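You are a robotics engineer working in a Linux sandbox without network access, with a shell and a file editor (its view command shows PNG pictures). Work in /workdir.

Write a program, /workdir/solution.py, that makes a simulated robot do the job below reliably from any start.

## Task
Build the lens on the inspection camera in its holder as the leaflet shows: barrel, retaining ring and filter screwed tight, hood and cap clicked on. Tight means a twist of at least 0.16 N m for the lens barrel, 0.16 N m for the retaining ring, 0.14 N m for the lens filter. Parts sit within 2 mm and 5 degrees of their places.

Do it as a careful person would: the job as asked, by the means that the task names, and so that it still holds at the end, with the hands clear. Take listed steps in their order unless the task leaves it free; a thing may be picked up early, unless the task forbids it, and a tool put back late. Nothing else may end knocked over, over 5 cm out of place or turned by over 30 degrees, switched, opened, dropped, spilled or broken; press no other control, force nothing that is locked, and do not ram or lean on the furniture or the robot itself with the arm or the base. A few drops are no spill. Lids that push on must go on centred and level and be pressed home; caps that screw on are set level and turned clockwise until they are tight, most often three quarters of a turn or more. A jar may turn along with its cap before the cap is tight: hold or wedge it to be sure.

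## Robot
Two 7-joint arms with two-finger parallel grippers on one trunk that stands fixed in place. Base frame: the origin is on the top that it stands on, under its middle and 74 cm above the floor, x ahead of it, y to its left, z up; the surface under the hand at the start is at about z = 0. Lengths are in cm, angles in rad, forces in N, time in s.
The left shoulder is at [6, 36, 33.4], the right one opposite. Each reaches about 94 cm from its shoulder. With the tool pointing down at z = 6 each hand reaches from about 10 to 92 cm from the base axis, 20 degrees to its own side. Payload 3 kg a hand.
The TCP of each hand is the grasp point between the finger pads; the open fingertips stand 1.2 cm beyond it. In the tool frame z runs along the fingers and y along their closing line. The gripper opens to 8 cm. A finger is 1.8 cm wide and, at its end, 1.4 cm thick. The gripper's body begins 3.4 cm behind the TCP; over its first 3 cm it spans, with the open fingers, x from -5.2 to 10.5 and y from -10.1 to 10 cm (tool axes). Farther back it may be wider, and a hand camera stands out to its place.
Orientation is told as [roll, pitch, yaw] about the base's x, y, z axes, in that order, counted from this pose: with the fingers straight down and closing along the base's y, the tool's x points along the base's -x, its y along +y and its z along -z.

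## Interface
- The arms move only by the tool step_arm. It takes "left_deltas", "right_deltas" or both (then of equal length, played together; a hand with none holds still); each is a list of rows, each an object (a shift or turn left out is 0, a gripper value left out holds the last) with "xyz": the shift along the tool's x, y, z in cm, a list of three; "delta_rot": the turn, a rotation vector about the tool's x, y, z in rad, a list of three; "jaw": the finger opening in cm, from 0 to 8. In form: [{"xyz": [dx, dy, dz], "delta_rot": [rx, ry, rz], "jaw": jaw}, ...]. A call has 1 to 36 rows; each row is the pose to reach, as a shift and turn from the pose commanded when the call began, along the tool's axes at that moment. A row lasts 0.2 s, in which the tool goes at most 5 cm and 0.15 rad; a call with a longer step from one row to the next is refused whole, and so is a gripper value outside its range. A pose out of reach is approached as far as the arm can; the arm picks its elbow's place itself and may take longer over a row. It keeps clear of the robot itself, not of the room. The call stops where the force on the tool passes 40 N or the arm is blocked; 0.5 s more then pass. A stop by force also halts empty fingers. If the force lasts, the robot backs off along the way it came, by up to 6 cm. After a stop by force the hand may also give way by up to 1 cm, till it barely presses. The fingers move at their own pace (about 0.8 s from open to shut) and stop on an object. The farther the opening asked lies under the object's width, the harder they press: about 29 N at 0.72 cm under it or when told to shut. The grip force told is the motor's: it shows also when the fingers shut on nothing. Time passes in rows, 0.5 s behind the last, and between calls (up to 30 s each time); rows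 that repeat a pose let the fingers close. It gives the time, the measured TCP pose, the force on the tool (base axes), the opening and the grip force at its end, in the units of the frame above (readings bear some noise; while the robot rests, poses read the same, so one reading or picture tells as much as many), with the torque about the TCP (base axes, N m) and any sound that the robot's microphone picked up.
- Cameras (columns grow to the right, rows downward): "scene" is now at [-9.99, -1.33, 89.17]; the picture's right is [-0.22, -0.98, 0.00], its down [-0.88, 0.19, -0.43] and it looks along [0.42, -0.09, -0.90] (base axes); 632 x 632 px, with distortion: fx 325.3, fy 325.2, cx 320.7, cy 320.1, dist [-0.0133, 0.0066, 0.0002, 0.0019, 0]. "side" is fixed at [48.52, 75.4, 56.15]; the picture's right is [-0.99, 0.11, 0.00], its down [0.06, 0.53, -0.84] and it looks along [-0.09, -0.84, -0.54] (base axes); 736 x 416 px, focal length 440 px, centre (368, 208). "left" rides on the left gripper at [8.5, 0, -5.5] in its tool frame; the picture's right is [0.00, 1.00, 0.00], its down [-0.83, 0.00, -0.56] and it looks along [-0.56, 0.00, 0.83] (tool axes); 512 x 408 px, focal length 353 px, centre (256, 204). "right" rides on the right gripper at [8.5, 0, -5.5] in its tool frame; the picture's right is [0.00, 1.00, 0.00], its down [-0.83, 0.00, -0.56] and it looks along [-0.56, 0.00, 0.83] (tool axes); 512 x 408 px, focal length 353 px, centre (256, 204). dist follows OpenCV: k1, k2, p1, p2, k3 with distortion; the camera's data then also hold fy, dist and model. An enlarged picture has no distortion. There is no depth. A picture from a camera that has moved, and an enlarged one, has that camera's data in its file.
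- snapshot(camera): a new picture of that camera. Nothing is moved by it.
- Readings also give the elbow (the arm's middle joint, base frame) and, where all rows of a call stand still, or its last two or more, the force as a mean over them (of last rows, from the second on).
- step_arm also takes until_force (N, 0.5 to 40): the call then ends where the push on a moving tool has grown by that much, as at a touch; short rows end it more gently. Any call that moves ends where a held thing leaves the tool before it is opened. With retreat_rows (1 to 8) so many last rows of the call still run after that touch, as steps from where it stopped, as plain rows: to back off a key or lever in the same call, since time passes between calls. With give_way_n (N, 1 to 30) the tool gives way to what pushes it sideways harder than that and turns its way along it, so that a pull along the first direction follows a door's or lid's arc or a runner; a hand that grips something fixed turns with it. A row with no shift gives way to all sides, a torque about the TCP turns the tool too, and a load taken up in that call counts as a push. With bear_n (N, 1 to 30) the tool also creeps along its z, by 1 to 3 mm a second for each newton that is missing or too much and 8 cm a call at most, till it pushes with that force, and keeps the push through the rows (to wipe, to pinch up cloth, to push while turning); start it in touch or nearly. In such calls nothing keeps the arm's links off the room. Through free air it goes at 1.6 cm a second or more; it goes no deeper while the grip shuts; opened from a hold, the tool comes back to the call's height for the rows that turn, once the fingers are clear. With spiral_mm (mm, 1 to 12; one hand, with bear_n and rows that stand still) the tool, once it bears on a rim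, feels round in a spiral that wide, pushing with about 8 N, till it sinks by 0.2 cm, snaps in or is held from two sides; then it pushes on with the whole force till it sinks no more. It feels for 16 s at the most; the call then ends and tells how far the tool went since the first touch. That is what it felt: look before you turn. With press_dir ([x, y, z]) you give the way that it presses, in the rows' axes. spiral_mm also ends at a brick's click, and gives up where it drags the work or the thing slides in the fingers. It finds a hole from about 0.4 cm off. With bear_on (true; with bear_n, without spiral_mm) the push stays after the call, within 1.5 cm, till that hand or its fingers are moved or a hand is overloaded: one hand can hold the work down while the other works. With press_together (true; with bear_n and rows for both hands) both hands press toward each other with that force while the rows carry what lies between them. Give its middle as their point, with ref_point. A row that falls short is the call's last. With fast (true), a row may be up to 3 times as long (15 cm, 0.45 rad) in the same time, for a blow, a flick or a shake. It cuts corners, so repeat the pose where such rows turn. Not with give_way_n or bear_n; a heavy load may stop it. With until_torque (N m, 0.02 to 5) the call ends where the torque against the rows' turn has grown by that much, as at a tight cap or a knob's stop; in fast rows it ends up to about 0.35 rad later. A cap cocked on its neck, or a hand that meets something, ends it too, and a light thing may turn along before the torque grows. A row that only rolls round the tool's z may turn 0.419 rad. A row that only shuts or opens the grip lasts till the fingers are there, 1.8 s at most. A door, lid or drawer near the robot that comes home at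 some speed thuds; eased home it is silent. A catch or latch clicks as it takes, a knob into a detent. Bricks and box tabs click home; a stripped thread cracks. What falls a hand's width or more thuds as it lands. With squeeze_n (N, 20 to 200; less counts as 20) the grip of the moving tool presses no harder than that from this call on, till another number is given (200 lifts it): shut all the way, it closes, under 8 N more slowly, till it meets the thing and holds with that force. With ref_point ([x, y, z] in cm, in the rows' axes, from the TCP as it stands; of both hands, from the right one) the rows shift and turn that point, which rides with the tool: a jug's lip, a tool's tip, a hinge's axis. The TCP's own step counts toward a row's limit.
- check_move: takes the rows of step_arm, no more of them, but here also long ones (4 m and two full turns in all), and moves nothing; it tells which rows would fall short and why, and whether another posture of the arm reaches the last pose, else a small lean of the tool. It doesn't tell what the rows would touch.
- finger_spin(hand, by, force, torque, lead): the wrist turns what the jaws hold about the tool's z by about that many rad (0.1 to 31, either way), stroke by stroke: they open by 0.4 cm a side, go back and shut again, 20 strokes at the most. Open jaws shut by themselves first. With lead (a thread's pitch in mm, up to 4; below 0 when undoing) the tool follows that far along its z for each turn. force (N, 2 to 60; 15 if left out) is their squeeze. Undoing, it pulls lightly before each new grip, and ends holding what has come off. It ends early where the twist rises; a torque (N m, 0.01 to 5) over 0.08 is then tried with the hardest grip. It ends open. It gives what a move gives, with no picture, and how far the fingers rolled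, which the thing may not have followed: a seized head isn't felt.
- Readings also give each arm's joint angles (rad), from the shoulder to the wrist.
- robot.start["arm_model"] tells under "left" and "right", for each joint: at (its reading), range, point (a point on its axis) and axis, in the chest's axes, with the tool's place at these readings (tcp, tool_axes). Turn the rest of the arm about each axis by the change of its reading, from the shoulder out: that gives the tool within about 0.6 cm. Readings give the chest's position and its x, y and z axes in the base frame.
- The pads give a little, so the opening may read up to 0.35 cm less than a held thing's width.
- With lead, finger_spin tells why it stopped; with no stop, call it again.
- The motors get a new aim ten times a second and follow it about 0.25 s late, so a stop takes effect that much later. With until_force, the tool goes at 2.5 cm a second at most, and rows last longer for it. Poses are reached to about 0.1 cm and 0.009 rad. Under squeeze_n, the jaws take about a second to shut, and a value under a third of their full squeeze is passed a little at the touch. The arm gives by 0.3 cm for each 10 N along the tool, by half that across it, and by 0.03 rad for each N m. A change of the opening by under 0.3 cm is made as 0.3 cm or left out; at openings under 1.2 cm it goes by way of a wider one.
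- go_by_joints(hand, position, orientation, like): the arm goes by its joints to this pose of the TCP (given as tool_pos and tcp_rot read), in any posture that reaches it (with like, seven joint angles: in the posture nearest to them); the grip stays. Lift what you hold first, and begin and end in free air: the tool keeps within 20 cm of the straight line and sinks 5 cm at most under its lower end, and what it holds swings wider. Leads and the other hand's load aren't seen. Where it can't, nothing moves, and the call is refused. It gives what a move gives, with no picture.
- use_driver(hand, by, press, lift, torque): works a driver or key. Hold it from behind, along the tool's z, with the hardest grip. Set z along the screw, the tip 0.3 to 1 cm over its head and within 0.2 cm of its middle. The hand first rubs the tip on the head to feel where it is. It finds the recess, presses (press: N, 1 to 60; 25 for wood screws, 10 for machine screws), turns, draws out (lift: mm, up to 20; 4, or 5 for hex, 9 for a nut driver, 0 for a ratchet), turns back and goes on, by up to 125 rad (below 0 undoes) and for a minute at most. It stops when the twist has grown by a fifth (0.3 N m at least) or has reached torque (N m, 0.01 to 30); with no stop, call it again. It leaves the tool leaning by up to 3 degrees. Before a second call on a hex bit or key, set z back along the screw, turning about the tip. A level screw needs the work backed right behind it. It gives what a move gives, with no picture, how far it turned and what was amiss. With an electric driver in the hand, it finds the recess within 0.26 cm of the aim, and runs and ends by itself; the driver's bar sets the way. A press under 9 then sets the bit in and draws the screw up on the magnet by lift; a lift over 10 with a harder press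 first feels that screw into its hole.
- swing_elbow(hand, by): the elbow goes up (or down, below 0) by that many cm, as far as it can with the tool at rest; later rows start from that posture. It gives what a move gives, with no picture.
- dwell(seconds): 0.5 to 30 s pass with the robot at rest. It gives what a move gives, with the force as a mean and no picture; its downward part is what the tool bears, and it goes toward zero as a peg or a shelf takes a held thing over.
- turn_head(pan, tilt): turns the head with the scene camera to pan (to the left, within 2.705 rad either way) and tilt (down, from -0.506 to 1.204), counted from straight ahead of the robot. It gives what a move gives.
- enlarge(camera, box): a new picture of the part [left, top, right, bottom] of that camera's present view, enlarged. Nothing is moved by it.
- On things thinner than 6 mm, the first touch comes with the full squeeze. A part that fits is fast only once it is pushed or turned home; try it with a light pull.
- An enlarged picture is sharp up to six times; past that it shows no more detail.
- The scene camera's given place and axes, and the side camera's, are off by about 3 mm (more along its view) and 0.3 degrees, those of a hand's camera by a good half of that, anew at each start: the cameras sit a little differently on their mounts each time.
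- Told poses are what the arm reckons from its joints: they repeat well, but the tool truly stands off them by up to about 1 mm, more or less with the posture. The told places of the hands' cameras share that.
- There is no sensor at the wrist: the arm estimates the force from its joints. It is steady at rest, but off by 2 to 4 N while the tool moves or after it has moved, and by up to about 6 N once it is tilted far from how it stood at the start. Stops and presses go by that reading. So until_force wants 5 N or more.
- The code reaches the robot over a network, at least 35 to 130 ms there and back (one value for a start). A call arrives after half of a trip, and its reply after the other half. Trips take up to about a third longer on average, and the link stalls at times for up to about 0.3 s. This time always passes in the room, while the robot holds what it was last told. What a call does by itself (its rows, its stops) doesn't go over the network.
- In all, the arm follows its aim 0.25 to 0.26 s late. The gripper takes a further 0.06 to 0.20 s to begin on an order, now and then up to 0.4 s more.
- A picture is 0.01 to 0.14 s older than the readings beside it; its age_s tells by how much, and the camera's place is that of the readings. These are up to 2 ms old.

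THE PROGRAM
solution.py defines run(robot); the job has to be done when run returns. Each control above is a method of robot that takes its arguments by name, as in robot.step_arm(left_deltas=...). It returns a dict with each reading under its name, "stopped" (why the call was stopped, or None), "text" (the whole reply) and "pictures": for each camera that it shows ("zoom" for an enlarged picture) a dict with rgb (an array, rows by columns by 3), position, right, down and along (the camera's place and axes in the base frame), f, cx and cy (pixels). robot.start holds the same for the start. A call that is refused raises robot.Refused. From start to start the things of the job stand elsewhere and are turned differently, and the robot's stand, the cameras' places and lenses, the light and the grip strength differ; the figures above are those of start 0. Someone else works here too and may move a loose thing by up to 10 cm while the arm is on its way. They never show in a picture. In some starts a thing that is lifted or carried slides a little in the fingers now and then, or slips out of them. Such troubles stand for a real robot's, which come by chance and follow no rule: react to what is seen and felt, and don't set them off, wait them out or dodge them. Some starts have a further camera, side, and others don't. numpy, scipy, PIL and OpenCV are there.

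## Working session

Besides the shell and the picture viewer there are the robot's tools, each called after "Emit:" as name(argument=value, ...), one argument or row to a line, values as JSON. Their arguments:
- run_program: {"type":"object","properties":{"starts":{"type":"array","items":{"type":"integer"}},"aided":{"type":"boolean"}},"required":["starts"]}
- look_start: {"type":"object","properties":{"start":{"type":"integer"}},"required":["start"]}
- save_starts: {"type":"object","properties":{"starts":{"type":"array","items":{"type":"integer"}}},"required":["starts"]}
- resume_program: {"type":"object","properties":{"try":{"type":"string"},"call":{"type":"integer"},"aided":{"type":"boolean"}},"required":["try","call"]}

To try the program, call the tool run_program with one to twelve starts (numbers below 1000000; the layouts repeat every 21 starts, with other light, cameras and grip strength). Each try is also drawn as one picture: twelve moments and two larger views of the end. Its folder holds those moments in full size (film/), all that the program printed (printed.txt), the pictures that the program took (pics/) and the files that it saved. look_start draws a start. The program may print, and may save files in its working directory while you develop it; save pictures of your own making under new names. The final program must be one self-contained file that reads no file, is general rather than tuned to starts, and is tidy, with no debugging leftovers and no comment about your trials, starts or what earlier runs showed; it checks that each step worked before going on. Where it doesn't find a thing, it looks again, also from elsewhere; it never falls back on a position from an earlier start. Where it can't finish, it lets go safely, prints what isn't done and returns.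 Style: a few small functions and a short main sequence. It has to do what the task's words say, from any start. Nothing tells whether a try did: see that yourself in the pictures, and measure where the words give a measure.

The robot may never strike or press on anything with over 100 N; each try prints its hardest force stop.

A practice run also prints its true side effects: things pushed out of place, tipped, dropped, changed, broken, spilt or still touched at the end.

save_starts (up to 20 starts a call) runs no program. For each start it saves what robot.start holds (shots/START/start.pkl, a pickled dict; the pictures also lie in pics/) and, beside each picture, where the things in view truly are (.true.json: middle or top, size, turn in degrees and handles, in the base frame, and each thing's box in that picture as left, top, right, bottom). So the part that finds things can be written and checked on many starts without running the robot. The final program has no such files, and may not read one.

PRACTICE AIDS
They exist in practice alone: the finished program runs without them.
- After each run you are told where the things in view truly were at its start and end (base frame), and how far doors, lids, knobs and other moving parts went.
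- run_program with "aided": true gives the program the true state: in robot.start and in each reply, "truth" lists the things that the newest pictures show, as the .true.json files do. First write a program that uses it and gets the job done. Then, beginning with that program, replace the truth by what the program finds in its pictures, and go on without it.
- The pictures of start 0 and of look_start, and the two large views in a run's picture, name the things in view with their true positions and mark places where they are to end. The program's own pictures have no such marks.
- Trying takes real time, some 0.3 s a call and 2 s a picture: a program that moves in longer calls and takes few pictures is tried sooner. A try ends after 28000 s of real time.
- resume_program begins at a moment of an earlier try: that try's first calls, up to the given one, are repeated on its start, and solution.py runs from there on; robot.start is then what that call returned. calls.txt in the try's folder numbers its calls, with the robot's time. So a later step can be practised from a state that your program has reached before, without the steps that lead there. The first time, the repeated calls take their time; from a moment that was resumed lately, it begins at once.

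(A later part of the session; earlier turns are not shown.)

```bash
cd /workdir && cat src/a_head.py src/b_parts.py src/c_vision.py
```

```text
"""Builds the lens on the inspection camera, part by part in the leaflet's order.

Lengths are in cm and angles in rad, in the base frame. Every part is a solid of revolution: it is
found and measured by fitting the outline of its cross-section to the hand cameras' pictures.
"""
import copy
import heapq
import itertools
import math
import re
from dataclasses import dataclass, replace
from functools import cached_property

import cv2
import numpy as np
from scipy.ndimage import maximum_filter
from scipy.optimize import least_squares, linear_sum_assignment
from scipy.spatial.transform import Rotation

UP = np.array([0.0, 0.0, 1.0])
deg = math.radians


class Trouble(Exception):
    """A step did not work."""


# ---------------------------------------------------------------- geometry

def unit(v):
    v = np.asarray(v, float)
    return v / (np.linalg.norm(v, axis=-1, keepdims=True) + 1e-12)


def turn(rotvec):
    return cv2.Rodrigues(np.asarray(rotvec, float))[0]


def rotvec(R):
    return Rotation.from_matrix(R).as_rotvec()


def aligning(a, b):
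    """The least turn that takes direction a to b."""
    return Rotation.align_vectors([b], [a])[0].as_matrix()


def heading(yaw):
    return np.array([math.cos(yaw), math.sin(yaw), 0.0])


def tool_axes(yaw, tilt=0.0):
    """Fingers down and closing level; a positive tilt lifts the hand's camera side."""
    return turn(yaw * UP) @ turn([0, tilt, 0]) @ np.diag([-1.0, 1.0, -1.0])


def yaw_of(R):
    return math.atan2(-R[0, 1], R[1, 1])


def axes_about(axis):
    x = unit(np.cross([0, 1, 0] if abs(axis[1]) < 0.9 else [1, 0, 0], axis))
    return np.stack([x, np.cross(axis, x), axis], 1)


def grid(*values):
    return np.stack(np.meshgrid(*values, indexing="ij"), -1).reshape(-1, len(values))


def span(reach, step):
    n = math.ceil(reach / step)
    return np.arange(-n, n + 1) * step


def apart(a, b):
    return math.hypot(a[0] - b[0], a[1] - b[1])




# ---------------------------------------------------------------- the parts

@dataclass(eq=False)
class Part:
    name: str
    profile: list                   # the cross-section's corners (radius, height), anticlockwise
    colour: tuple
    seat: float = 0.0               # height of its foot once built in
    grip: float = 0.6               # height of the fingertips over its foot
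    joint: str = "set"              # or "screw" or "click"
    patch: tuple = None             # radius, height and colour of a second colour on it
    bands: tuple = ()               # radius and height of the circles at which its colour changes
    ends_alike: bool = False
    astray: bool = False            # once lost, it may rest in any way
    foot: np.ndarray = None
    axis: np.ndarray = None
    among: tuple = ()               # other parts that may hide some of it

    def __post_init__(self):
        self.profile = np.array(self.profile, float)
        self.radius, self.height = self.profile.max(0)
        r, z = self.profile.T
        self.width = 2 * r[z >= self.grip].max()                # between the fingers
        self.shoulder = z[2 * r > self.width - 0.05].max()      # up to where it is that wide
        self.jaw = 2 * self.radius + 1.4                        # an opening that clears it
        self.tall = self.height > 2 * self.radius

    @property
    def middle(self):
        return self.foot + self.axis * self.height / 2

    @property
    def top(self):
        return self.foot + self.axis * self.height

    @property
    def depth(self):
        """How far under its middle its lowest point is."""
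        r, z = self.profile.T
        return max(r * math.hypot(*self.axis[:2]) + (self.height / 2 - z) * self.axis[2])

    @property
    def lowest(self):
        return self.middle[2] - self.depth

    def at(self, foot, axis=UP):
        return replace(self, foot=foot, axis=axis)

    def turned(self, axis):
        return self.at(self.middle - axis * self.height / 2, axis)

    def centred(self):
        """As the closing fingers leave it, in the tool's frame."""
        return self.at(self.foot * [1, 0, 1], unit(self.axis * [1, 0, 1]))

    def move_to(self, seen):
        self.foot, self.axis = (seen.foot, seen.axis) if seen else (None, None)

    def lying(self, yaw):
        """Its axis when it lies on its side."""
        return min((unit(heading(yaw) + slope * UP) for slope in span(0.06, 0.015)), key=lambda a: self.at(UP, a).depth)

    def settled(self, axis):
        """The axis nearest to this one with which it rests on the bench."""
        return np.sign(axis[2]) * UP if abs(axis[2]) > 0.7 else self.lying(math.atan2(axis[1], axis[0]))

    def resting(self, place, axis=UP):
        return self.at(place + self.at(place, axis).depth * UP - axis * self.height / 2, axis)


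def cell(height, bore):
    return [(bore, 0), (1.1, 0), (1.2, 0.1), (1.2, 0.4), (1.65, 0.4), (1.7, 0.45), (1.7, height - 0.05),
            (1.65, height), (1.33, height), (1.24, height - 0.09), (1.24, height - 0.45), (bore, height - 0.45)]


def ring(height, *band):
    return [(2.1, 0), (2.35, 0), *band, (2.35, height - 0.04), (2.31, height), (2.14, height), (2.1, height - 0.04)]


BLACK, SILVER = (26, 26, 26), (175, 175, 175)
MOUNT = Part("camera's mount", [(0, 0), (1.75, 0), (1.75, 0.54), (1.69, 0.6), (1.32, 0.6), (1.24, 0.52), (1.24, 0.1), (0, 0.1)],
             SILVER, 4.6, patch=(3.3, -2.4, (170, 135, 75)))
PARTS = [
    Part("rear lens cell", cell(1.4, 0), (125, 29, 23), 4.8),
    Part("short spacer", cell(1.2, 0.95), (150, 115, 35), 5.8),
    Part("second lens cell", cell(1.6, 0), (38, 80, 155), 6.6),
    Part("aperture stop", cell(1.3, 0.38), BLACK, 7.8),
    Part("third lens cell", cell(1.4, 0), (34, 110, 54), 8.7),
    Part("long spacer", cell(1.8, 0.95), SILVER, 9.7),
    Part("front lens cell", cell(1.6, 0), (105, 58, 128), 11.1),
    Part("lens barrel", [(1.8, 0), (2.39, 0), (2.39, 0.84), (2.33, 0.9), (2.05, 0.9), (2.05, 8.13), (1.98, 8.2), (1.79, 8.2)],
         BLACK, 4.4, 6.0, "screw", (2.05, 7.8, SILVER), [(2.05, 7.43), (2.05, 8.11)]),
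    Part("iris ring", ring(1.4, (2.4, 0.08), (2.4, 0.58), (2.35, 0.6)), BLACK, 5.3, 0.7, ends_alike=True),
    Part("scale ring", ring(1.2), SILVER, 6.7, 0.5, ends_alike=True),
    Part("focus ring", ring(3.6, (2.41, 0.3), (2.41, 3.3), (2.35, 3.32)), BLACK, 7.9, 1.8, ends_alike=True),
    Part("retaining ring", [(2.1, 0), (2.35, 0), (2.39, 0.57), (2.39, 1.32), (2.33, 1.41), (2.05, 1.41), (2.05, 1.92), (1.97, 2),
                            (1.68, 2), (1.68, 1.45), (1.4, 1.45), (1.4, 1), (2.1, 1)],
         (190, 105, 22), 11.7, 0.5, "screw", None, [(2.05, 1.46), (2.05, 1.9)]),
    Part("lens filter", [(2.1, 0), (2.35, 0), (2.39, 0.1), (2.39, 0.82), (2.33, 0.9), (2.03, 0.9), (2.03, 1.4), (1.8, 1.4),
                         (1.8, 1.02), (0, 1.02), (0, 0.6), (2.1, 0.6)], SILVER, 13.14, 0.25, "screw"),
    Part("lens hood", [(2.09, 0), (2.4, 0), (2.4, 0.7), (2.7, 1.3), (2.7, 2.6), (2.52, 2.6), (2.52, 1.3), (2.09, 0.7)],
         BLACK, 14.05, 1.4, "click"),
    Part("dust cap", [(0, 0), (2.47, 0), (2.47, 0.5), (2.69, 0.5), (2.69, 1.2), (2.6, 1.3), (0, 1.3)],
         (205, 168, 48), 16.17, 0.7, "click"),
]


# ---------------------------------------------------------------- pictures

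def sample(image, pixels):
    """The image's values at these pixels."""
    flat = pixels.reshape(-1, 2).astype(np.float32) - 0.5
    padded = np.pad(flat, ((0, 512 - len(flat) % 512), (0, 0))).reshape(-1, 512, 2)
    values = cv2.remap(image, padded, None, cv2.INTER_LINEAR, borderMode=cv2.BORDER_REPLICATE)
    return values.reshape(-1, 3)[:len(flat)].reshape(*pixels.shape[:-1], 3)


def edge_field(image, blur, faint):
    """Per pixel: the edge's direction as a vector of twice its angle, and its strength, from 0 to 1."""
    gx, gy = (cv2.Sobel(image, -1, *d, scale=1 / 8) for d in ((1, 0), (0, 1)))
    field = np.stack([gx * gx - gy * gy, 2 * gx * gy, gx * gx + gy * gy], -1).sum(2)
    field = cv2.GaussianBlur(field, (0, 0), blur)
    return field / (field[..., 2:] + faint ** 2)


@dataclass
class Picture:
    position: np.ndarray
    axes: np.ndarray                # columns: right, down, along
    f: float
    centre: tuple
    rgb: np.ndarray = None

    @cached_property
    def tones(self):
        return cv2.GaussianBlur(np.log(self.rgb.astype(np.float32) + 25), (0, 0), 0.7)

    @cached_property
    def edges(self):
        return edge_field(self.tones, 0.5, 0.06)

    def corrected(self, error):
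        """The picture with its camera shifted and turned along its own axes."""
        return replace(self, position=self.position + self.axes @ error[:3], axes=self.axes @ turn(error[3:]))

    def reduced(self, by):
        rgb = cv2.resize(self.rgb, None, fx=by, fy=by, interpolation=cv2.INTER_AREA)
        return replace(self, f=self.f * by, centre=np.multiply(self.centre, by), rgb=rgb)

    def project(self, points):
        local = (points - self.position) @ self.axes
        return self.f * local[..., :2] / np.maximum(local[..., 2:], 0.1) + self.centre

    def scale(self, point):
        """Pixels per cm there."""
        return self.f / max((point - self.position) @ self.axes[:, 2], 0.1)

    def shows(self, points):
        """Which points lie in the picture and not behind the open fingers."""
        pixels = self.project(points)
        across, down = np.moveaxis((pixels - self.centre) / self.f, -1, 0)
        inside = (pixels > 2).all(-1) & (pixels < np.array(self.rgb.shape[1::-1]) - 2).all(-1)
        return inside & ((down < 0.27) | (abs(across) < 0.37))

    def colours(self, points):
        """The tones at these points; not a number where they are not seen."""
        return np.where(self.shows(points)[..., None], sample(self.tones, self.project(points)), np.nan)

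    def normals(self, points, tangents):
        along = unit(self.project(points + 0.01 * tangents) - self.project(points))
        return along[:, ::-1] * [1, -1]

    def support(self, points, tangents, shifts):
        """How well a line's points lie on edges of their direction, for each shift of the line."""
        nx, ny = self.normals(points, tangents).T
        field = sample(self.edges, self.project(points + shifts[:, None]))
        return (field[..., 0] * (nx * nx - ny * ny) + field[..., 1] * 2 * nx * ny).mean(1)

    def nearest_edges(self, points, tangents, reach):
        """For each point of a line: the edge's pixel beside it, the normal there and a weight."""
        pixels, normals = self.project(points), self.normals(points, tangents)
        steps = span(reach + 1, 0.5)
        rays = pixels[:, None] + steps[:, None] * normals[:, None]
        tones = np.mean([sample(self.tones, rays + k * normals[:, None, ::-1] * [1, -1]) for k in range(-2, 3)], 0)
        rise = np.linalg.norm(tones[:, 2:] - tones[:, :-2], axis=2)
        before, here, after, steps = rise[:, :-2], rise[:, 1:-1], rise[:, 2:], steps[2:-2]
        peaks = (here > before) & (here >= after)
        best = np.arange(len(points)), np.argmax(peaks * np.sqrt(here) * np.exp(-(steps / reach) ** 2), 1)
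        fine = (before - after) / np.minimum(before - 2 * here + after, -1e-9)
        offsets = steps[best[1]] + 0.25 * np.clip(fine[best], -1, 1)
        return pixels + offsets[:, None] * normals, normals, peaks[best] * np.minimum(here[best] / 0.06, 1)


# ---------------------------------------------------------------- seeing a part

def facets(part):
    """The cross-section's sides and their outward normals."""
    sides = np.roll(part.profile, -1, 0) - part.profile
    return sides, unit(sides[:, ::-1] * [1, -1])


def revolve(part, sections, angles):
    """Vectors (radius, height) of the cross-section turned about the part's axis."""
    local = np.stack([sections[:, 0] * np.cos(angles), sections[:, 0] * np.sin(angles), sections[:, 1]], 1)
    return local @ axes_about(part.axis).T


def unhidden(part, points, eye):
    """Which points neither the part nor those around it hide."""
    rays = points[:, None] + unit(eye - points)[:, None] * np.linspace(0.2, 3, 50)[:, None] ** 2
    seen = np.ones(len(points), bool)
    for solid in (part, *part.among):
        body = np.zeros((900, 300), np.uint8)
        cv2.fillPoly(body, [np.round(solid.profile * 100).astype(np.int32) + [0, 5]], 1)
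        x, y, z = np.moveaxis((rays - solid.foot) @ axes_about(solid.axis) * 100, -1, 0)
        cells = np.clip(z + 5.5, 0, 899).astype(int), np.minimum(np.hypot(x, y) + 0.5, 299).astype(int)
        seen &= ~cv2.erode(body, np.ones((3, 3)))[cells].any(1)
    return seen


def outline(part, eye, n):
    """Points and tangents of the part's contours as seen from there, n to a circle."""
    sides, normals = facets(part)
    x, y, z = (eye - part.foot) @ axes_about(part.axis)
    angles = np.linspace(0, math.tau, n, endpoint=False)
    lines = [(r, h, a, 1, 0, a + math.pi / 2) for r, h in part.bands for a in angles]
    for (r, h), side, before, normal in zip(part.profile, sides, np.roll(normals, 1, 0), normals):
        sight = np.stack([x * np.cos(angles) + y * np.sin(angles) - r, np.full(n, z - h)], 1)
        if r > 0 and before[0] * normal[1] > before[1] * normal[0]:
            lines += [(r, h, a, 1, 0, a + math.pi / 2) for a in angles[(sight @ before) * (sight @ normal) < 0]]
        grazing = (normal[0] * r + normal[1] * (h - z)) / (normal[0] * math.hypot(x, y) + 1e-9)
        if normal[0] > 0.5 and abs(grazing) < 1:
            count = int(np.linalg.norm(side) * n / 12)
            for k, way in itertools.product(range(count), (1, -1)):
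                a = math.atan2(y, x) + way * math.acos(grazing)
                lines.append((*((r, h) + side * (k + 0.5) / count), a, *unit(side), a))
    lines = np.array(lines)
    points, tangents = part.foot + revolve(part, lines[:, :2], lines[:, 2]), revolve(part, lines[:, 3:5], lines[:, 5])
    seen = unhidden(part, points, eye)
    return points[seen], tangents[seen]


def colour_match(part, picture):
    """How like the part's colours the picture is where the part would be, from 0 to 1."""
    sides, normals = facets(part)
    skin = np.array([(*(corner + side * k), *normal) for corner, side, normal in zip(part.profile, sides, normals)
                     for k in np.linspace(0, 1, round(np.linalg.norm(side) / 0.2) + 2)[1:-1]])
    skin, angles = np.repeat(skin, 16, 0), np.tile(np.arange(16) * math.tau / 16, len(skin))
    upward = (revolve(part, skin[:, 2:], angles)[:, 2] > 0.85) & (skin[:, 0] > 0.65 * part.radius)
    areas = [(part.foot + revolve(part, skin[upward, :2], angles[upward]), part.colour)]
    if part.patch:
        areas.append((part.foot + revolve(part, np.tile(part.patch[:2], (16, 1)), angles[:16]), part.patch[2]))
    match = 1.0
    for points, colour in areas:
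        points = points[unhidden(part, points, picture.position) & picture.shows(points)]
        if len(points):
            gain, paler = grid(np.geomspace(0.4, 2, 16), [-0.08, 0, 0.12]).T[..., None]
            shades = np.log(np.clip(gain * (colour + paler * (max(colour) - np.array(colour))), 0, 255) + 25)
            misses = np.linalg.norm(sample(picture.tones, picture.project(points))[:, None] - shades, axis=2).min(1)
            match /= 1 + (np.quantile(misses, 0.4) / 0.27) ** 4
    return match


def search(part, picture, shifts, count):
    """Yields the part at the best few of these shifts, each with how well its outline lies on edges there."""
    fit = picture.support(*outline(part, picture.position, 32), shifts)
    for _ in range(count):
        best = fit.argmax()
        yield part.at(part.foot + shifts[best], part.axis), fit[best]
        fit[np.linalg.norm(shifts - shifts[best], axis=1) < 0.19] = 0


def refine(part, picture, rise=0.0, lean=0.0, reaches=(0.2, 0.1, 0.05)):
    """The part fitted to the picture's edges, free to rise and lean by about so much, and how well it fits."""
    slack = np.array([0.3, 0.3, rise, lean, lean, 0.1])
    scale = picture.scale(part.middle)
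    blur = max(0.8, 0.02 * scale)
    for reach in reaches:
        points, tangents = outline(part, picture.position, 100)
        edges, normals, weights = picture.nearest_edges(points, tangents, max(reach * scale, 2))
        weights *= ((edges > 3) & (edges < np.array(picture.rgb.shape[1::-1]) - 3)).all(1)
        miss = ((picture.project(points) - edges) * normals).sum(1) / blur
        pull = np.stack([((picture.project(points + d) - picture.project(points)) * normals).sum(1)
                         for d in np.eye(3) * 0.001], 1) / (0.001 * blur)
        J = np.hstack([pull, np.cross(points - part.middle, pull)]) * slack
        step = np.zeros(6)
        for tolerance in np.geomspace(max(reach * scale / blur / 2, 1), 1, 6):
            weighted = J.T * weights / (1 + ((miss + J @ step) / tolerance) ** 2) ** 2 / 10
            step = -np.linalg.solve(weighted @ J + np.eye(6), weighted @ miss)
        axis = turn(step[3:] * slack[3:]) @ part.axis
        part = part.at(part.middle + step[:3] * slack[:3] - axis * part.height / 2, axis)
    return part, np.mean(weights * np.exp(-(miss + J @ step) ** 2))


def best_of(*fits):
    return max(fits, key=lambda fit: fit[1])


def recognise(guesses, picture, shifts, expected=None, **freedom):
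    """The best of these guesses at a part's pose fitted to the picture, and a score from 0 to 1."""
    coarse = picture.reduced(min(1, 13 / picture.scale(guesses[0].middle)))
    found = [peak for guess in guesses for peak in search(guess, coarse, shifts, max(1, 3 // len(guesses)))]
    starts = [guess for guess, fit in sorted(found, key=lambda peak: -peak[1])[:4 + len(guesses) // 20] if fit > 0.2]
    best = guesses[0], 0.0
    for guess in filter(None, [expected, *starts]):
        if colour_match(guess, picture) > 0.1:
            guess, fit = refine(guess, picture, **freedom)
            best = best_of(best, (guess, fit * colour_match(guess, picture)))
    return best


def polish(part, score, picture, floor=0.0):
    """Improves a free fit by beginning it anew from poses scattered around the best one so far."""
    scatter = axes_about(unit(part.middle - picture.position)) * [0.12, 0.12, 0.4]
    for shift, lean in np.random.default_rng(0).normal(size=(150, 2, 3)):
        guess = part.at(part.foot + scatter @ shift, part.axis).turned(turn(0.06 * lean) @ part.axis)
        seen, fit = refine(guess, picture, rise=0.15, lean=0.06)
        if fit > score and seen.lowest > floor - 0.15:
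            part, score = best_of((part, score), (seen, fit * colour_match(seen, picture)))
    return part, score
```

```bash
cd /workdir && cat src/d_bench.py src/e_arm.py
```

```text
# ---------------------------------------------------------------- the bench

@dataclass
class Block:
    """A box whose edges along its z are rounded; with no width it is a cylinder."""
    middle: np.ndarray
    axes: np.ndarray
    half: tuple
    rounding: float = 0.0

    def distance(self, points):
        x, y, z = np.moveaxis(abs((points - self.middle) @ self.axes) - self.half, -1, 0)
        side = np.hypot(np.maximum(x, 0), np.maximum(y, 0)) + np.minimum(np.maximum(x, y), 0) - self.rounding
        return np.hypot(np.maximum(side, 0), np.maximum(z, 0)) + np.minimum(np.maximum(side, z), 0)


def upright(x, y, yaw, half_x, half_y, top, rounding=0.0):
    return Block(np.array([x, y, 0]), turn(yaw * UP), (half_x, half_y, top), rounding)


def body(part):
    return Block(part.middle, axes_about(part.axis), (0, 0, part.height / 2), part.radius)


BENCH_WIDTH = 120.0
TRAY_FLOOR, TRAY_RIM, RIM_WIDTH = 0.8, 1.7, 1.3
LEAFLET_WIDTH, LEAFLET_LENGTH, LEAFLET_LEAN, LEAFLET_DEPTH = 42.0, 29.7, deg(26.5), 19.3
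PIXEL = 0.2                                 # of views from the top


def top_view(z):
    xs, ys = np.arange(-4, 72, PIXEL), np.arange(-76, 76, PIXEL)
    return grid(xs, ys, [z]).reshape(len(xs), len(ys), 3)


def find_limits(pictures):
    """How far the bench's top goes to the right and to the left, from the change of colour at both its edges."""
    xs, shifts, evidence = np.arange(4, 63, 1.0), span(17, 0.25), 0
    for edge in (-BENCH_WIDTH / 2, BENCH_WIDTH / 2):
        points = grid(xs, shifts + edge, [0]).reshape(len(xs), len(shifts), 3)
        steps = np.ma.masked_invalid([p.colours(points + [0, 1, 0]) - p.colours(points - [0, 1, 0]) for p in pictures])
        steps = np.linalg.norm(np.ma.median(np.ma.median(steps, 0), 0).filled(0), axis=1)
        evidence += np.convolve(steps / steps.max(), np.ones(7), "same")
    return shifts[evidence.argmax()] + np.array([-1, 1]) * (BENCH_WIDTH / 2 - 0.6)


def find_leaflet(pictures):
    """The middle of its lower edge and its heading, from the paper's bright border."""
    up = np.array([math.sin(LEAFLET_LEAN), 0, math.cos(LEAFLET_LEAN)])
    border = [([0, y, 0], -up) for y in np.linspace(-0.47, 0.47, 16) * LEAFLET_WIDTH]
    border += [(s * up + [0, way * LEAFLET_WIDTH / 2, 0], [0, way, 0]) for s in range(1, 16, 2) for way in (1, -1)]
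    points, outward = np.moveaxis(np.array(border), 1, 0)
    best, reach = np.array([48.0, 0.0, 0.0]), np.array([16, 28, 0.25])
    for step in (1.0, 0.2):
        poses = best + grid(span(reach[0], step), span(reach[1], step), span(reach[2], step / 20))
        turned = Rotation.from_rotvec(poses[:, 2:] * UP).as_matrix().transpose(0, 2, 1)
        inside, outside = ((points + way * step * outward) @ turned + poses[:, None] * [1, 1, 0] for way in (-1, 1))
        rise = sum(np.nan_to_num(np.clip((p.colours(inside) - p.colours(outside))[..., 0], -0.3, 0.3)) for p in pictures)
        best, reach = poses[rise.sum(1).argmax()], np.array([1.2, 1.2, 0.06])
    return best


def find_trays(pictures, limits):
    """The outer rectangles of the reddish trays."""
    points = top_view(TRAY_RIM)
    redness = np.fmin.reduce([picture.colours(points) @ [1, -1, 0] for picture in pictures])
    mask = (redness > 0.3) & (limits[0] < points[..., 1]) & (points[..., 1] < limits[1])
    trays = []
    for contour in cv2.findContours(mask.astype(np.uint8), cv2.RETR_EXTERNAL, cv2.CHAIN_APPROX_NONE)[0]:
        if cv2.contourArea(contour) * PIXEL ** 2 > 150:
            rim = points[contour[:, 0, 1], contour[:, 0, 0]]
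            middle, size, yaw = cv2.minAreaRect(rim[:, :2].astype(np.float32))
            fit = least_squares(lambda v: upright(*v, 99).distance(rim) + PIXEL / 2,
                                [*middle, deg(yaw), size[0] / 2, size[1] / 2], loss="cauchy", f_scale=0.15)
            trays.append(upright(*fit.x, TRAY_RIM))
    return trays


def find_spots(picture):
    """Places where edges of all directions lie close together."""
    points = top_view(1.5)
    tones = picture.colours(points)
    seen = cv2.erode(np.isfinite(tones[..., 0]).astype(np.uint8), np.ones((7, 7)))
    field = cv2.GaussianBlur(edge_field(np.nan_to_num(tones), 0.7, 0.15) * seen[..., None], (0, 0), 1.8 / PIXEL)
    busy = field[..., 2] - np.hypot(field[..., 0], field[..., 1])
    peaks = (busy == maximum_filter(busy, 15)) & (busy > 0.06) & (cv2.erode(seen, np.ones((29, 29))) > 0)
    return points[peaks][np.argsort(-busy[peaks])]


def ways_to_rest(part):
    """Yields sets of axes that the part may have, each with how likely that is and whether it is propped up then."""
    yield [UP], 1, False
    if part.tall or part.astray:
        along_x = part.lying(0)
        yield [turn(yaw * UP) @ along_x for yaw in np.radians(range(0, 360, 10))], 1, False
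    if part.astray:
        leans = range(78, 103, 6) if part.tall else range(15, 180, 15)
        yield [-UP], 0.95, False
        yield [turn(lean * heading(yaw)) @ UP for lean, yaw in np.radians(grid(leans, range(0, 360, 15)))], 0.8, True


class Bench:
    """What stands where."""

    def __init__(self):
        self.parts = [replace(part) for part in PARTS]
        self.mount, self.built, self.trays = replace(MOUNT), [], []
        self.limits = [-52.0, 52.0]
        self.fixtures = [upright(-3, 0, 0, 0, 0, 16, 8.5), upright(-8, 0, 0, 3, 0, 90, 5.5)]
        for y in (-36, 36):
            self.fixtures += [upright(6, y, 0, 0, 0, 28, 10.1), upright(-1, y, 0, 6, 2, 9, 7.5)]
        self.leaflet = [upright(90, 0, 0, 48, 200, 27)]

    def learn(self, pictures):
        self.limits = find_limits(pictures)
        self.trays = find_trays(pictures, self.limits)
        x, y, yaw = find_leaflet(pictures)
        axes = turn(yaw * UP) @ turn([0, LEAFLET_LEAN, 0])
        self.leaflet = [Block([x, y, 0] + axes[:, 0] * 6.5, axes, (7, LEAFLET_WIDTH / 2 + 0.5, LEAFLET_LENGTH + 0.5)),
                        upright(x + LEAFLET_DEPTH + 20, 0, 0, 20, 200, 200)]

    def floor(self, points):
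        """The points moved onto the mat or the tray under them."""
        points = points * [1, 1, 0]
        within = sum((tray.distance(points) < -RIM_WIDTH / 2 for tray in self.trays), 0 * points[..., 0])
        return points + np.multiply.outer(within * TRAY_FLOOR, UP)

    def at_rest(self, part):
        """The part as it would rest on the mat or the tray under it."""
        return part.resting(self.floor(part.middle), part.settled(part.axis))

    def is_propped(self, part):
        rest = self.at_rest(part)
        return abs(rest.middle[2] - part.middle[2]) > 0.2 or rest.axis @ part.axis < math.cos(deg(4))

    def furniture(self):
        wall, next_bench = upright(0, self.limits[0] - 20, 0, 200, 20, 200), upright(0, self.limits[1] + 22, 0, 200, 20, 12)
        return [*self.fixtures, *self.leaflet, wall, next_bench]

    def obstacles(self, but=()):
        blocks = self.furniture()
        for tray, way in itertools.product(self.trays, (1, -1)):
            for along in np.eye(3)[:2]:
                middle = tray.middle + tray.axes @ (way * along * tray.half - way * along * RIM_WIDTH / 2)
                blocks.append(Block(middle, tray.axes, np.where(along, RIM_WIDTH / 2, tray.half)))
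        if self.mount.foot is not None and self.mount not in but:
            steps = (6.3, 0.8), (4.7, 2.3), (3.6, 5.2), (3, self.lens_height())
            blocks += [upright(*self.mount.foot[:2], 0, 0, 0, top, radius) for radius, top in steps]
        return blocks + [body(part) for part in self.loose() if part.foot is not None and part not in but]

    def clearance(self, balls, but=(), above=0.12):
        """How far balls (x, y, z, radius) stay from everything, as the least over their last axis."""
        points, radii = balls[..., :3], balls[..., 3]
        middle = points.reshape(-1, 3).mean(0)
        near = (np.linalg.norm(points - middle, axis=-1) + radii).max() + 2
        free = np.min([block.distance(points) for block in self.obstacles(but) if block.distance(middle) < near] + [radii + 2], 0)
        return (np.where(points[..., 2] - radii < self.floor(points)[..., 2] + above, -1, free) - radii).min(-1)

    def loose(self):
        return [part for part in self.parts if part not in self.built]

    def named(self, name):
        return next(part for part in self.parts if part.name == name)

    def lens_height(self):
        return max(part.seat + part.height for part in (self.mount, *self.built))

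    def front(self):
        """The part that the next one has to enter or pass over."""
        return [part for part in (self.mount, *self.built) if part.seat + part.height > self.lens_height() - 0.3][-1]

    def near_lens(self, part, reach):
        return part.foot is not None and apart(part.middle, self.mount.foot) < reach

    def in_sight(self, point, eye):
        """Whether a part can lie there and be seen; the leaflet's drawings are no parts."""
        return (min(block.distance(point) for block in self.furniture()) > 0.5
                and self.leaflet[0].distance(np.linspace(point, eye, 30)).min() > 0)

    def guesses(self, part, spot, picture, reach):
        """Yields the part as it best fits the picture around this spot, in each way that it may rest, with a score."""
        spot, steps = spot * [1, 1, 0], span(reach, 0.15)
        shifts = self.floor(spot + grid(steps, steps, [0])) - spot
        if part is self.mount:
            shifts[:, 2] = part.seat
        for axes, likely, propped in ways_to_rest(part):
            guesses = [part.resting(spot, axis) for axis in axes]
            seen, score = recognise(guesses, picture, shifts, rise=0.15 * propped, lean=(0.06 if propped else 0.02) * (len(axes) > 1))
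            if propped and score > 0.15:
                seen, score = polish(seen, score, picture, self.floor(seen.middle)[2])
            if not propped and part is not self.mount:
                seen = self.at_rest(seen)
            if part.ends_alike and seen.axis @ [0.1, 0.2, 1] < 0:
                seen = seen.turned(-seen.axis)
            yield seen, score * likely * self.in_sight(seen.middle, picture.position)

    def assign(self, sightings):
        """Gives each loose part one of the places where something was seen, so that all together fit best."""
        parts, places, best = self.loose(), [], {}
        for part, seen, score in sorted(sightings, key=lambda sighting: -sighting[2]):
            if score > 0.15 and not self.near_lens(seen, 5):
                k = next((k for k, place in enumerate(places) if place.distance(seen.middle) < 0.7), len(places))
                places[k:k + 1] = places[k:k + 1] or [body(seen)]
                best.setdefault((part, k), (seen, score))
        scores = [[best.get((part, k), (None, 0))[1] for k in range(len(places) + len(parts))] for part in parts]
        for part, k in zip(parts, linear_sum_assignment(scores, maximize=True)[1]):
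            if (part, k) in best:
                part.move_to(best[part, k][0])


# ---------------------------------------------------------------- arms

CAMERA_PLACE = np.array([8.5, 0.0, -5.5])
CAMERA_AXES = turn([0, -0.5974, 0]) @ np.array([[0.0, -1.0, 0.0], [1.0, 0.0, 0.0], [0.0, 0.0, 1.0]])
TIP = 1.2                                   # the fingertips' end beyond the TCP
PALM = 3.4                                  # the gripper's body behind it
SQUEEZE = 25                                # N
ELBOW, WRIST = 2, 4                         # the joints that swing the elbow aside and turn the wrist about the forearm
KINDS = np.array([(ELBOW, 0), (ELBOW, 1.5), (ELBOW, -1.5), (WRIST, 2.6), (WRIST, -2.6), (WRIST, 2), (WRIST, -2)])


def hand_balls(jaw):
    """Points of the hand in the tool's frame, each with the room that it needs."""
    fingers = [(x, way * (jaw / 2 + y * thick), z, 0) for x in (-0.9, 0, 0.9) for y in (0, 0.5, 1) for way in (1, -1)
               for z, thick in ((TIP, 1.4), (0, 1.45), (-1, 1.8), (-2.2, 2.4))]
    body = [(x, y, z, 0.5) for x, z in ((-2.1, -3.8), (2.1, -3.8), (-2.8, -8), (2.8, -8)) for y in np.linspace(-9.8, 9.8, 11)]
    boxes = [(x, y, z, 0.45) for x, front in ((-4.95, -5), (7, -5.8), (10.1, -5.9)) for y in (-1.8, 1.8) for z in (front, -9.3)]
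    return np.array([*fingers, *body, *boxes, (5, 0, -7, 2.2), (0, 7, -13, 3.5), (0, -7, -13, 3.5)])


def placed(balls, poses):
    """The tool's balls at each of these poses."""
    p, R = (np.array(values) for values in zip(*poses))
    return np.dstack([p[:, None] + balls[:, :3] @ R.transpose(0, 2, 1), np.tile(balls[:, 3], (len(p), 1))])


def line(start, end, step=3.0):
    """Poses after start up to end, on a straight line."""
    (p0, R0), (p, R) = start, end
    w = rotvec(R0.T @ R)
    n = math.ceil(max(np.linalg.norm(p - p0) / step, np.linalg.norm(w) / 0.14, 1))
    return [(p0 + (p - p0) * k / n, R0 @ turn(w * k / n)) for k in range(1, n + 1)]


def divided(postures, step):
    """The postures after the first, with as many between them as keeps each joint's steps so small."""
    return np.concatenate([np.linspace(a, b, math.ceil(abs(b - a).max() / step + 1e-6) + 1)[1:]
                           for a, b in zip(postures, postures[1:])])


def raised(pose, by):
    return pose[0] + by * UP, pose[1]


class Linkage:
    """An arm's kinematics; postures are rows of joint angles, not a number where there is none."""

    def __init__(self, start, name):
        self.side = 1 if name == "left" else -1
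        self.model = {key: np.array(value) for key, value in start["arm_model"][name].items()}
        self.chest = np.array(start["chest position"])
        self.shoulder = self.model["point"][0] + self.chest

    def bearing(self, p):
        return math.atan2(p[1] - self.shoulder[1], p[0] - self.shoulder[0])

    def facing(self, p, twist=0.0):
        """The tool's axes, fingers down, at p; with no twist the camera is on the shoulder's side."""
        return tool_axes(self.bearing(p) + self.side * twist)

    def twist(self, p, R):
        return math.remainder(self.side * (yaw_of(R) - self.bearing(p)), math.tau)

    def chain(self, postures):
        """The joints' places and axes and the tool's poses."""
        turns = (postures - self.model["at"]).T[..., None] * self.model["axis"][:, None]
        turns = Rotation.from_rotvec(turns.reshape(-1, 3)).as_matrix().reshape(7, -1, 3, 3)
        R, t, places, axes = np.tile(np.eye(3), (len(postures), 1, 1)), self.chest, [], []
        for axis, place, step in zip(self.model["axis"], self.model["point"], turns):
            places.append(R @ place + t)
            axes.append(R @ axis)
            R = R @ step
            t = places[-1] - R @ place
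        return np.array(places), np.array(axes), R @ self.model["tcp"] + t, R @ self.model["tool_axes"].T

    def poses(self, postures):
        return list(zip(*self.chain(postures)[2:]))

    def solve(self, p, R, postures, fixed=-1):
        """The postures near these that reach the pose while the fixed joint stays."""
        free = np.arange(7) != np.reshape(fixed, (-1, 1, 1))
        for _ in range(20):
            places, axes, tcp, tool = self.chain(postures)
            error = np.hstack([(p - tcp) / 100, rotvec(R @ tool.transpose(0, 2, 1))])[..., None]
            there = np.linalg.norm(error, axis=1) < 0.002
            if there.all():
                break
            J = np.dstack([np.cross(axes, tcp - places) / 100, axes]).transpose(1, 2, 0) * free
            step = (J.transpose(0, 2, 1) @ np.linalg.solve(J @ J.transpose(0, 2, 1) + 1e-4 * np.eye(6), error))[..., 0]
            step *= ~there / np.maximum(1, 2 * abs(step).max(1, keepdims=True))
            postures = np.clip(postures + step, *(self.model["range"] + [0.04, -0.04]).T)
        return np.where(there, postures, np.nan)

    def postures(self, path):
        """For each kind of posture that can follow the path, its postures along it: the elbow up, or the wrist turned."""
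        (p, R), (fixed, wrist) = path[0], KINDS.T
        first, middle = -self.side * self.bearing(p - 21 * R[:, 2]), self.model["range"][6].mean()
        last = (self.side * yaw_of(R) + first - wrist - middle + math.pi) % math.tau + middle - math.pi
        seeds = np.column_stack(np.broadcast_arrays(first, 0.2, 0, 2.6, wrist, 0.3, last))
        result = self.solve(p, R, seeds, fixed)[:, None]
        for pose in path[1:]:
            result = result[np.isfinite(result[:, -1, 0])]
            if len(result):
                result = np.hstack([result, self.solve(*pose, result[:, -1])[:, None]])
        return result[np.isfinite(result[:, -1, 0])]

    def link_balls(self, postures):
        """Balls that hold the arm from its elbow to the hand."""
        places, axes, tcp, R = self.chain(postures)
        elbow, wrist, forearm, inward, along = places[3], places[4], -self.side * axes[4], -self.side * axes[5], R[..., 2]
        return np.stack([np.column_stack([middle, np.full(len(tcp), radius)]) for middle, radius in (
            (elbow + 5.5 * axes[3], 6), (elbow - 5.5 * axes[3], 6), (wrist - 34 * forearm, 6), (wrist - 25 * forearm, 6),
            (wrist - 14 * forearm + 7 * inward, 5), (wrist + 7.5 * inward, 6), (wrist, 5.7),
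            (tcp - 13 * along, 5), (tcp - 19 * along, 5.5), (tcp - 25 * along, 5.5))], 1)


class Arm(Linkage):
    """One arm with its gripper and hand camera."""

    def __init__(self, robot, name, readings):
        super().__init__(robot.start, name)
        self.robot, self.name, self.readings = robot, name, readings
        self.camera_error = np.zeros(6)
        self.mount = None                   # the mount's top by this arm's reckoning
        self.offsets = [np.zeros(3)]
        self.aim = self.pose()
        self.load = None                    # what it holds, posed in the tool's frame
        self.trail = []                     # the postures by which it came
        self.snapped = False
        p = self.shoulder * [1, 1, 0] + ([40, 14, 37] if name == "left" else [43, 3, 37])
        self.home = p, self.facing(p)

    def read(self, what):
        return np.array(self.readings[f"{self.name}_{what}"])

    def pose(self):
        R = Rotation.from_euler("xyz", self.read("tcp_rot")).as_matrix() @ tool_axes(0)
        return self.read("tool_pos") + np.median(self.offsets[-5:], 0), R

    def call(self, control, **arguments):
        try:
            reply = getattr(self.robot, control)(**arguments)
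        except self.robot.Refused as refusal:
            raise Trouble(f"a move was refused: {refusal}")
        self.readings.update(reply)
        self.snapped |= "snap" in str(reply.get("heard"))
        return reply

    # -- pictures

    def picture(self, point=None, radius=None):
        """The whole view, or the enlarged surroundings of a point."""
        if point is None:
            told = self.robot.snapshot(camera=self.name)["pictures"][self.name]
        else:
            view = self.view(*self.pose())
            half = np.clip(view.scale(point) * radius, 20, 204) * np.array([512 / 408, 1])
            middle = np.clip(view.project(point), half, [512, 408] - half)
            box = [int(round(v)) for v in (*(middle - half), *(middle + half))]
            told = self.robot.enlarge(camera=self.name, box=box)["pictures"]["zoom"]
        axes = np.stack([told["right"], told["down"], told["along"]], 1)
        tcp = told["position"] - axes @ CAMERA_AXES.T @ CAMERA_PLACE
        self.offsets.append(tcp - self.read("tool_pos"))
        picture = Picture(np.array(told["position"]), axes, told["f"], (told["cx"], told["cy"]), told["rgb"])
        return picture.corrected(self.camera_error)

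    def view(self, p, R):
        """The camera as it would stand at this pose of the tool."""
        return Picture(p + R @ CAMERA_PLACE, R @ CAMERA_AXES, 353.0, (256, 204)).corrected(self.camera_error)

    # -- moves

    def rows(self, path):
        p0, R0 = self.aim
        return [{"xyz": list(R0.T @ (p - p0)), "delta_rot": list(rotvec(R0.T @ R))} for p, R in path]

    def objections(self, path):
        return self.robot.check_move(**{f"{self.name}_deltas": self.rows(path)})["text"]

    def follow(self, path, step=4.5, jaw=None, **options):
        """Goes along a path; returns why it was stopped, if it was."""
        dense = [pose for start, end in zip([self.aim, *path], path) for pose in line(start, end, step)]
        for first in range(0, len(dense), 36):
            part = dense[first:first + 36]
            rows = self.rows(part)
            if jaw is not None:
                rows[0]["jaw"] = jaw
            stopped = self.call("step_arm", **{f"{self.name}_deltas": rows}, **options)["stopped"]
            self.settle(None if stopped else part[-1])
            if stopped:
                return stopped
        return None

    def settle(self, aim=None):
        """Keeps track of the commanded pose, which the measured one follows only roughly."""
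        p, R = self.pose()
        if aim is None or np.linalg.norm(p - aim[0]) > 0.3:
            self.aim = p, R
        else:
            self.aim = aim[0] + 0.3 * (p - aim[0]), turn(0.3 * rotvec(R @ aim[1].T)) @ aim[1]

    def go(self, path, **options):
        """Goes along a path through free air and checks that it arrived."""
        stopped = self.follow(path, **options)
        if stopped or np.linalg.norm(self.pose()[0] - path[-1][0]) > 1:
            raise Trouble(f"the {self.name} hand did not arrive: {stopped or 'out of reach'}")

    def swing(self, postures, goal):
        """Goes by its joints through these postures to the goal, in shorter legs where long ones are refused.
        Returns whether it got there."""
        self.trail, legs = postures, list(divided(postures, 1.2))
        while legs:
            p, R = self.poses(legs[0][None])[0] if legs[1:] else goal
            angles = Rotation.from_matrix(R @ tool_axes(0).T).as_euler("xyz")
            try:
                reply = self.call("go_by_joints", hand=self.name, position=list(p), orientation=list(angles), like=list(legs[0]))
            except Trouble:
                log("  refused", p, legs[0])  #dev
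                left = legs[0] - self.read("joint angles")
                if abs(left).max() < 0.3:
                    return False
                legs.insert(0, legs[0] - left / 2)
                continue
            self.settle((p, R))
            if reply["stopped"]:
                raise Trouble(f"the {self.name} arm was stopped: {reply['stopped']}")
            legs.pop(0)
        return True

    def home_in(self, pose):
        """Takes up what the arm fell short of a pose."""
        for _ in range(2):
            miss = (pose[0] - self.pose()[0]) * [1, 1, 0]
            if np.linalg.norm(miss) > 0.05:
                self.go([(self.aim[0] + miss, pose[1])])

    def rise(self, by, **options):
        self.go([raised(self.aim, by)], step=2, **options)

    def grip(self, jaw, **options):
        self.follow([self.aim], jaw=jaw, **options)

    def spin(self, **arguments):
        before = self.aim  #dev
        reply = self.call("finger_spin", hand=self.name, **arguments)
        self.settle()
        log("  spin", reply["fingers rolled"], reply["strokes"], self.pose()[0] - before[0], self.read("tcp_rot")[:2] * 100)  #dev
        return reply

    # -- the load

    def holds(self, fully=False):
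        """Whether the fingers' gap fits the load: at its full width, or else also at its narrower end."""
        return self.load.width - (0.4 if fully else 1.1) < self.read("finger_gap") < 2 * self.load.radius + 0.2

    def grasp(self, part):
        """Shuts the fingers on the part, which they centre."""
        self.grip(0, squeeze_n=SQUEEZE)
        log("  gap", self.read("finger_gap"), self.read("grasp_force"))  #dev
        self.hold(part)
        self.load = self.load.centred()
        if not self.holds():
            raise Trouble(f"the fingers missed the {part.name}")

    def release(self, jaw):
        self.load = None
        self.grip(jaw)

    def hold(self, part):
        """Notes where the part sits in the hand."""
        p, R = self.pose()
        self.load = part.at(R.T @ (part.foot - p), R.T @ part.axis)

    def carried(self):
        p, R = self.pose()
        return self.load.at(p + R @ self.load.foot, R @ self.load.axis)

    def bringing(self, foot, R):
        """The tool's pose with these axes that brings the load's foot there."""
        return foot - R @ self.load.foot, R

    def righted(self, R, axis=UP):
        """The axes nearest to R that give the load this axis."""
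        return aligning(R @ self.load.axis, axis) @ R
```

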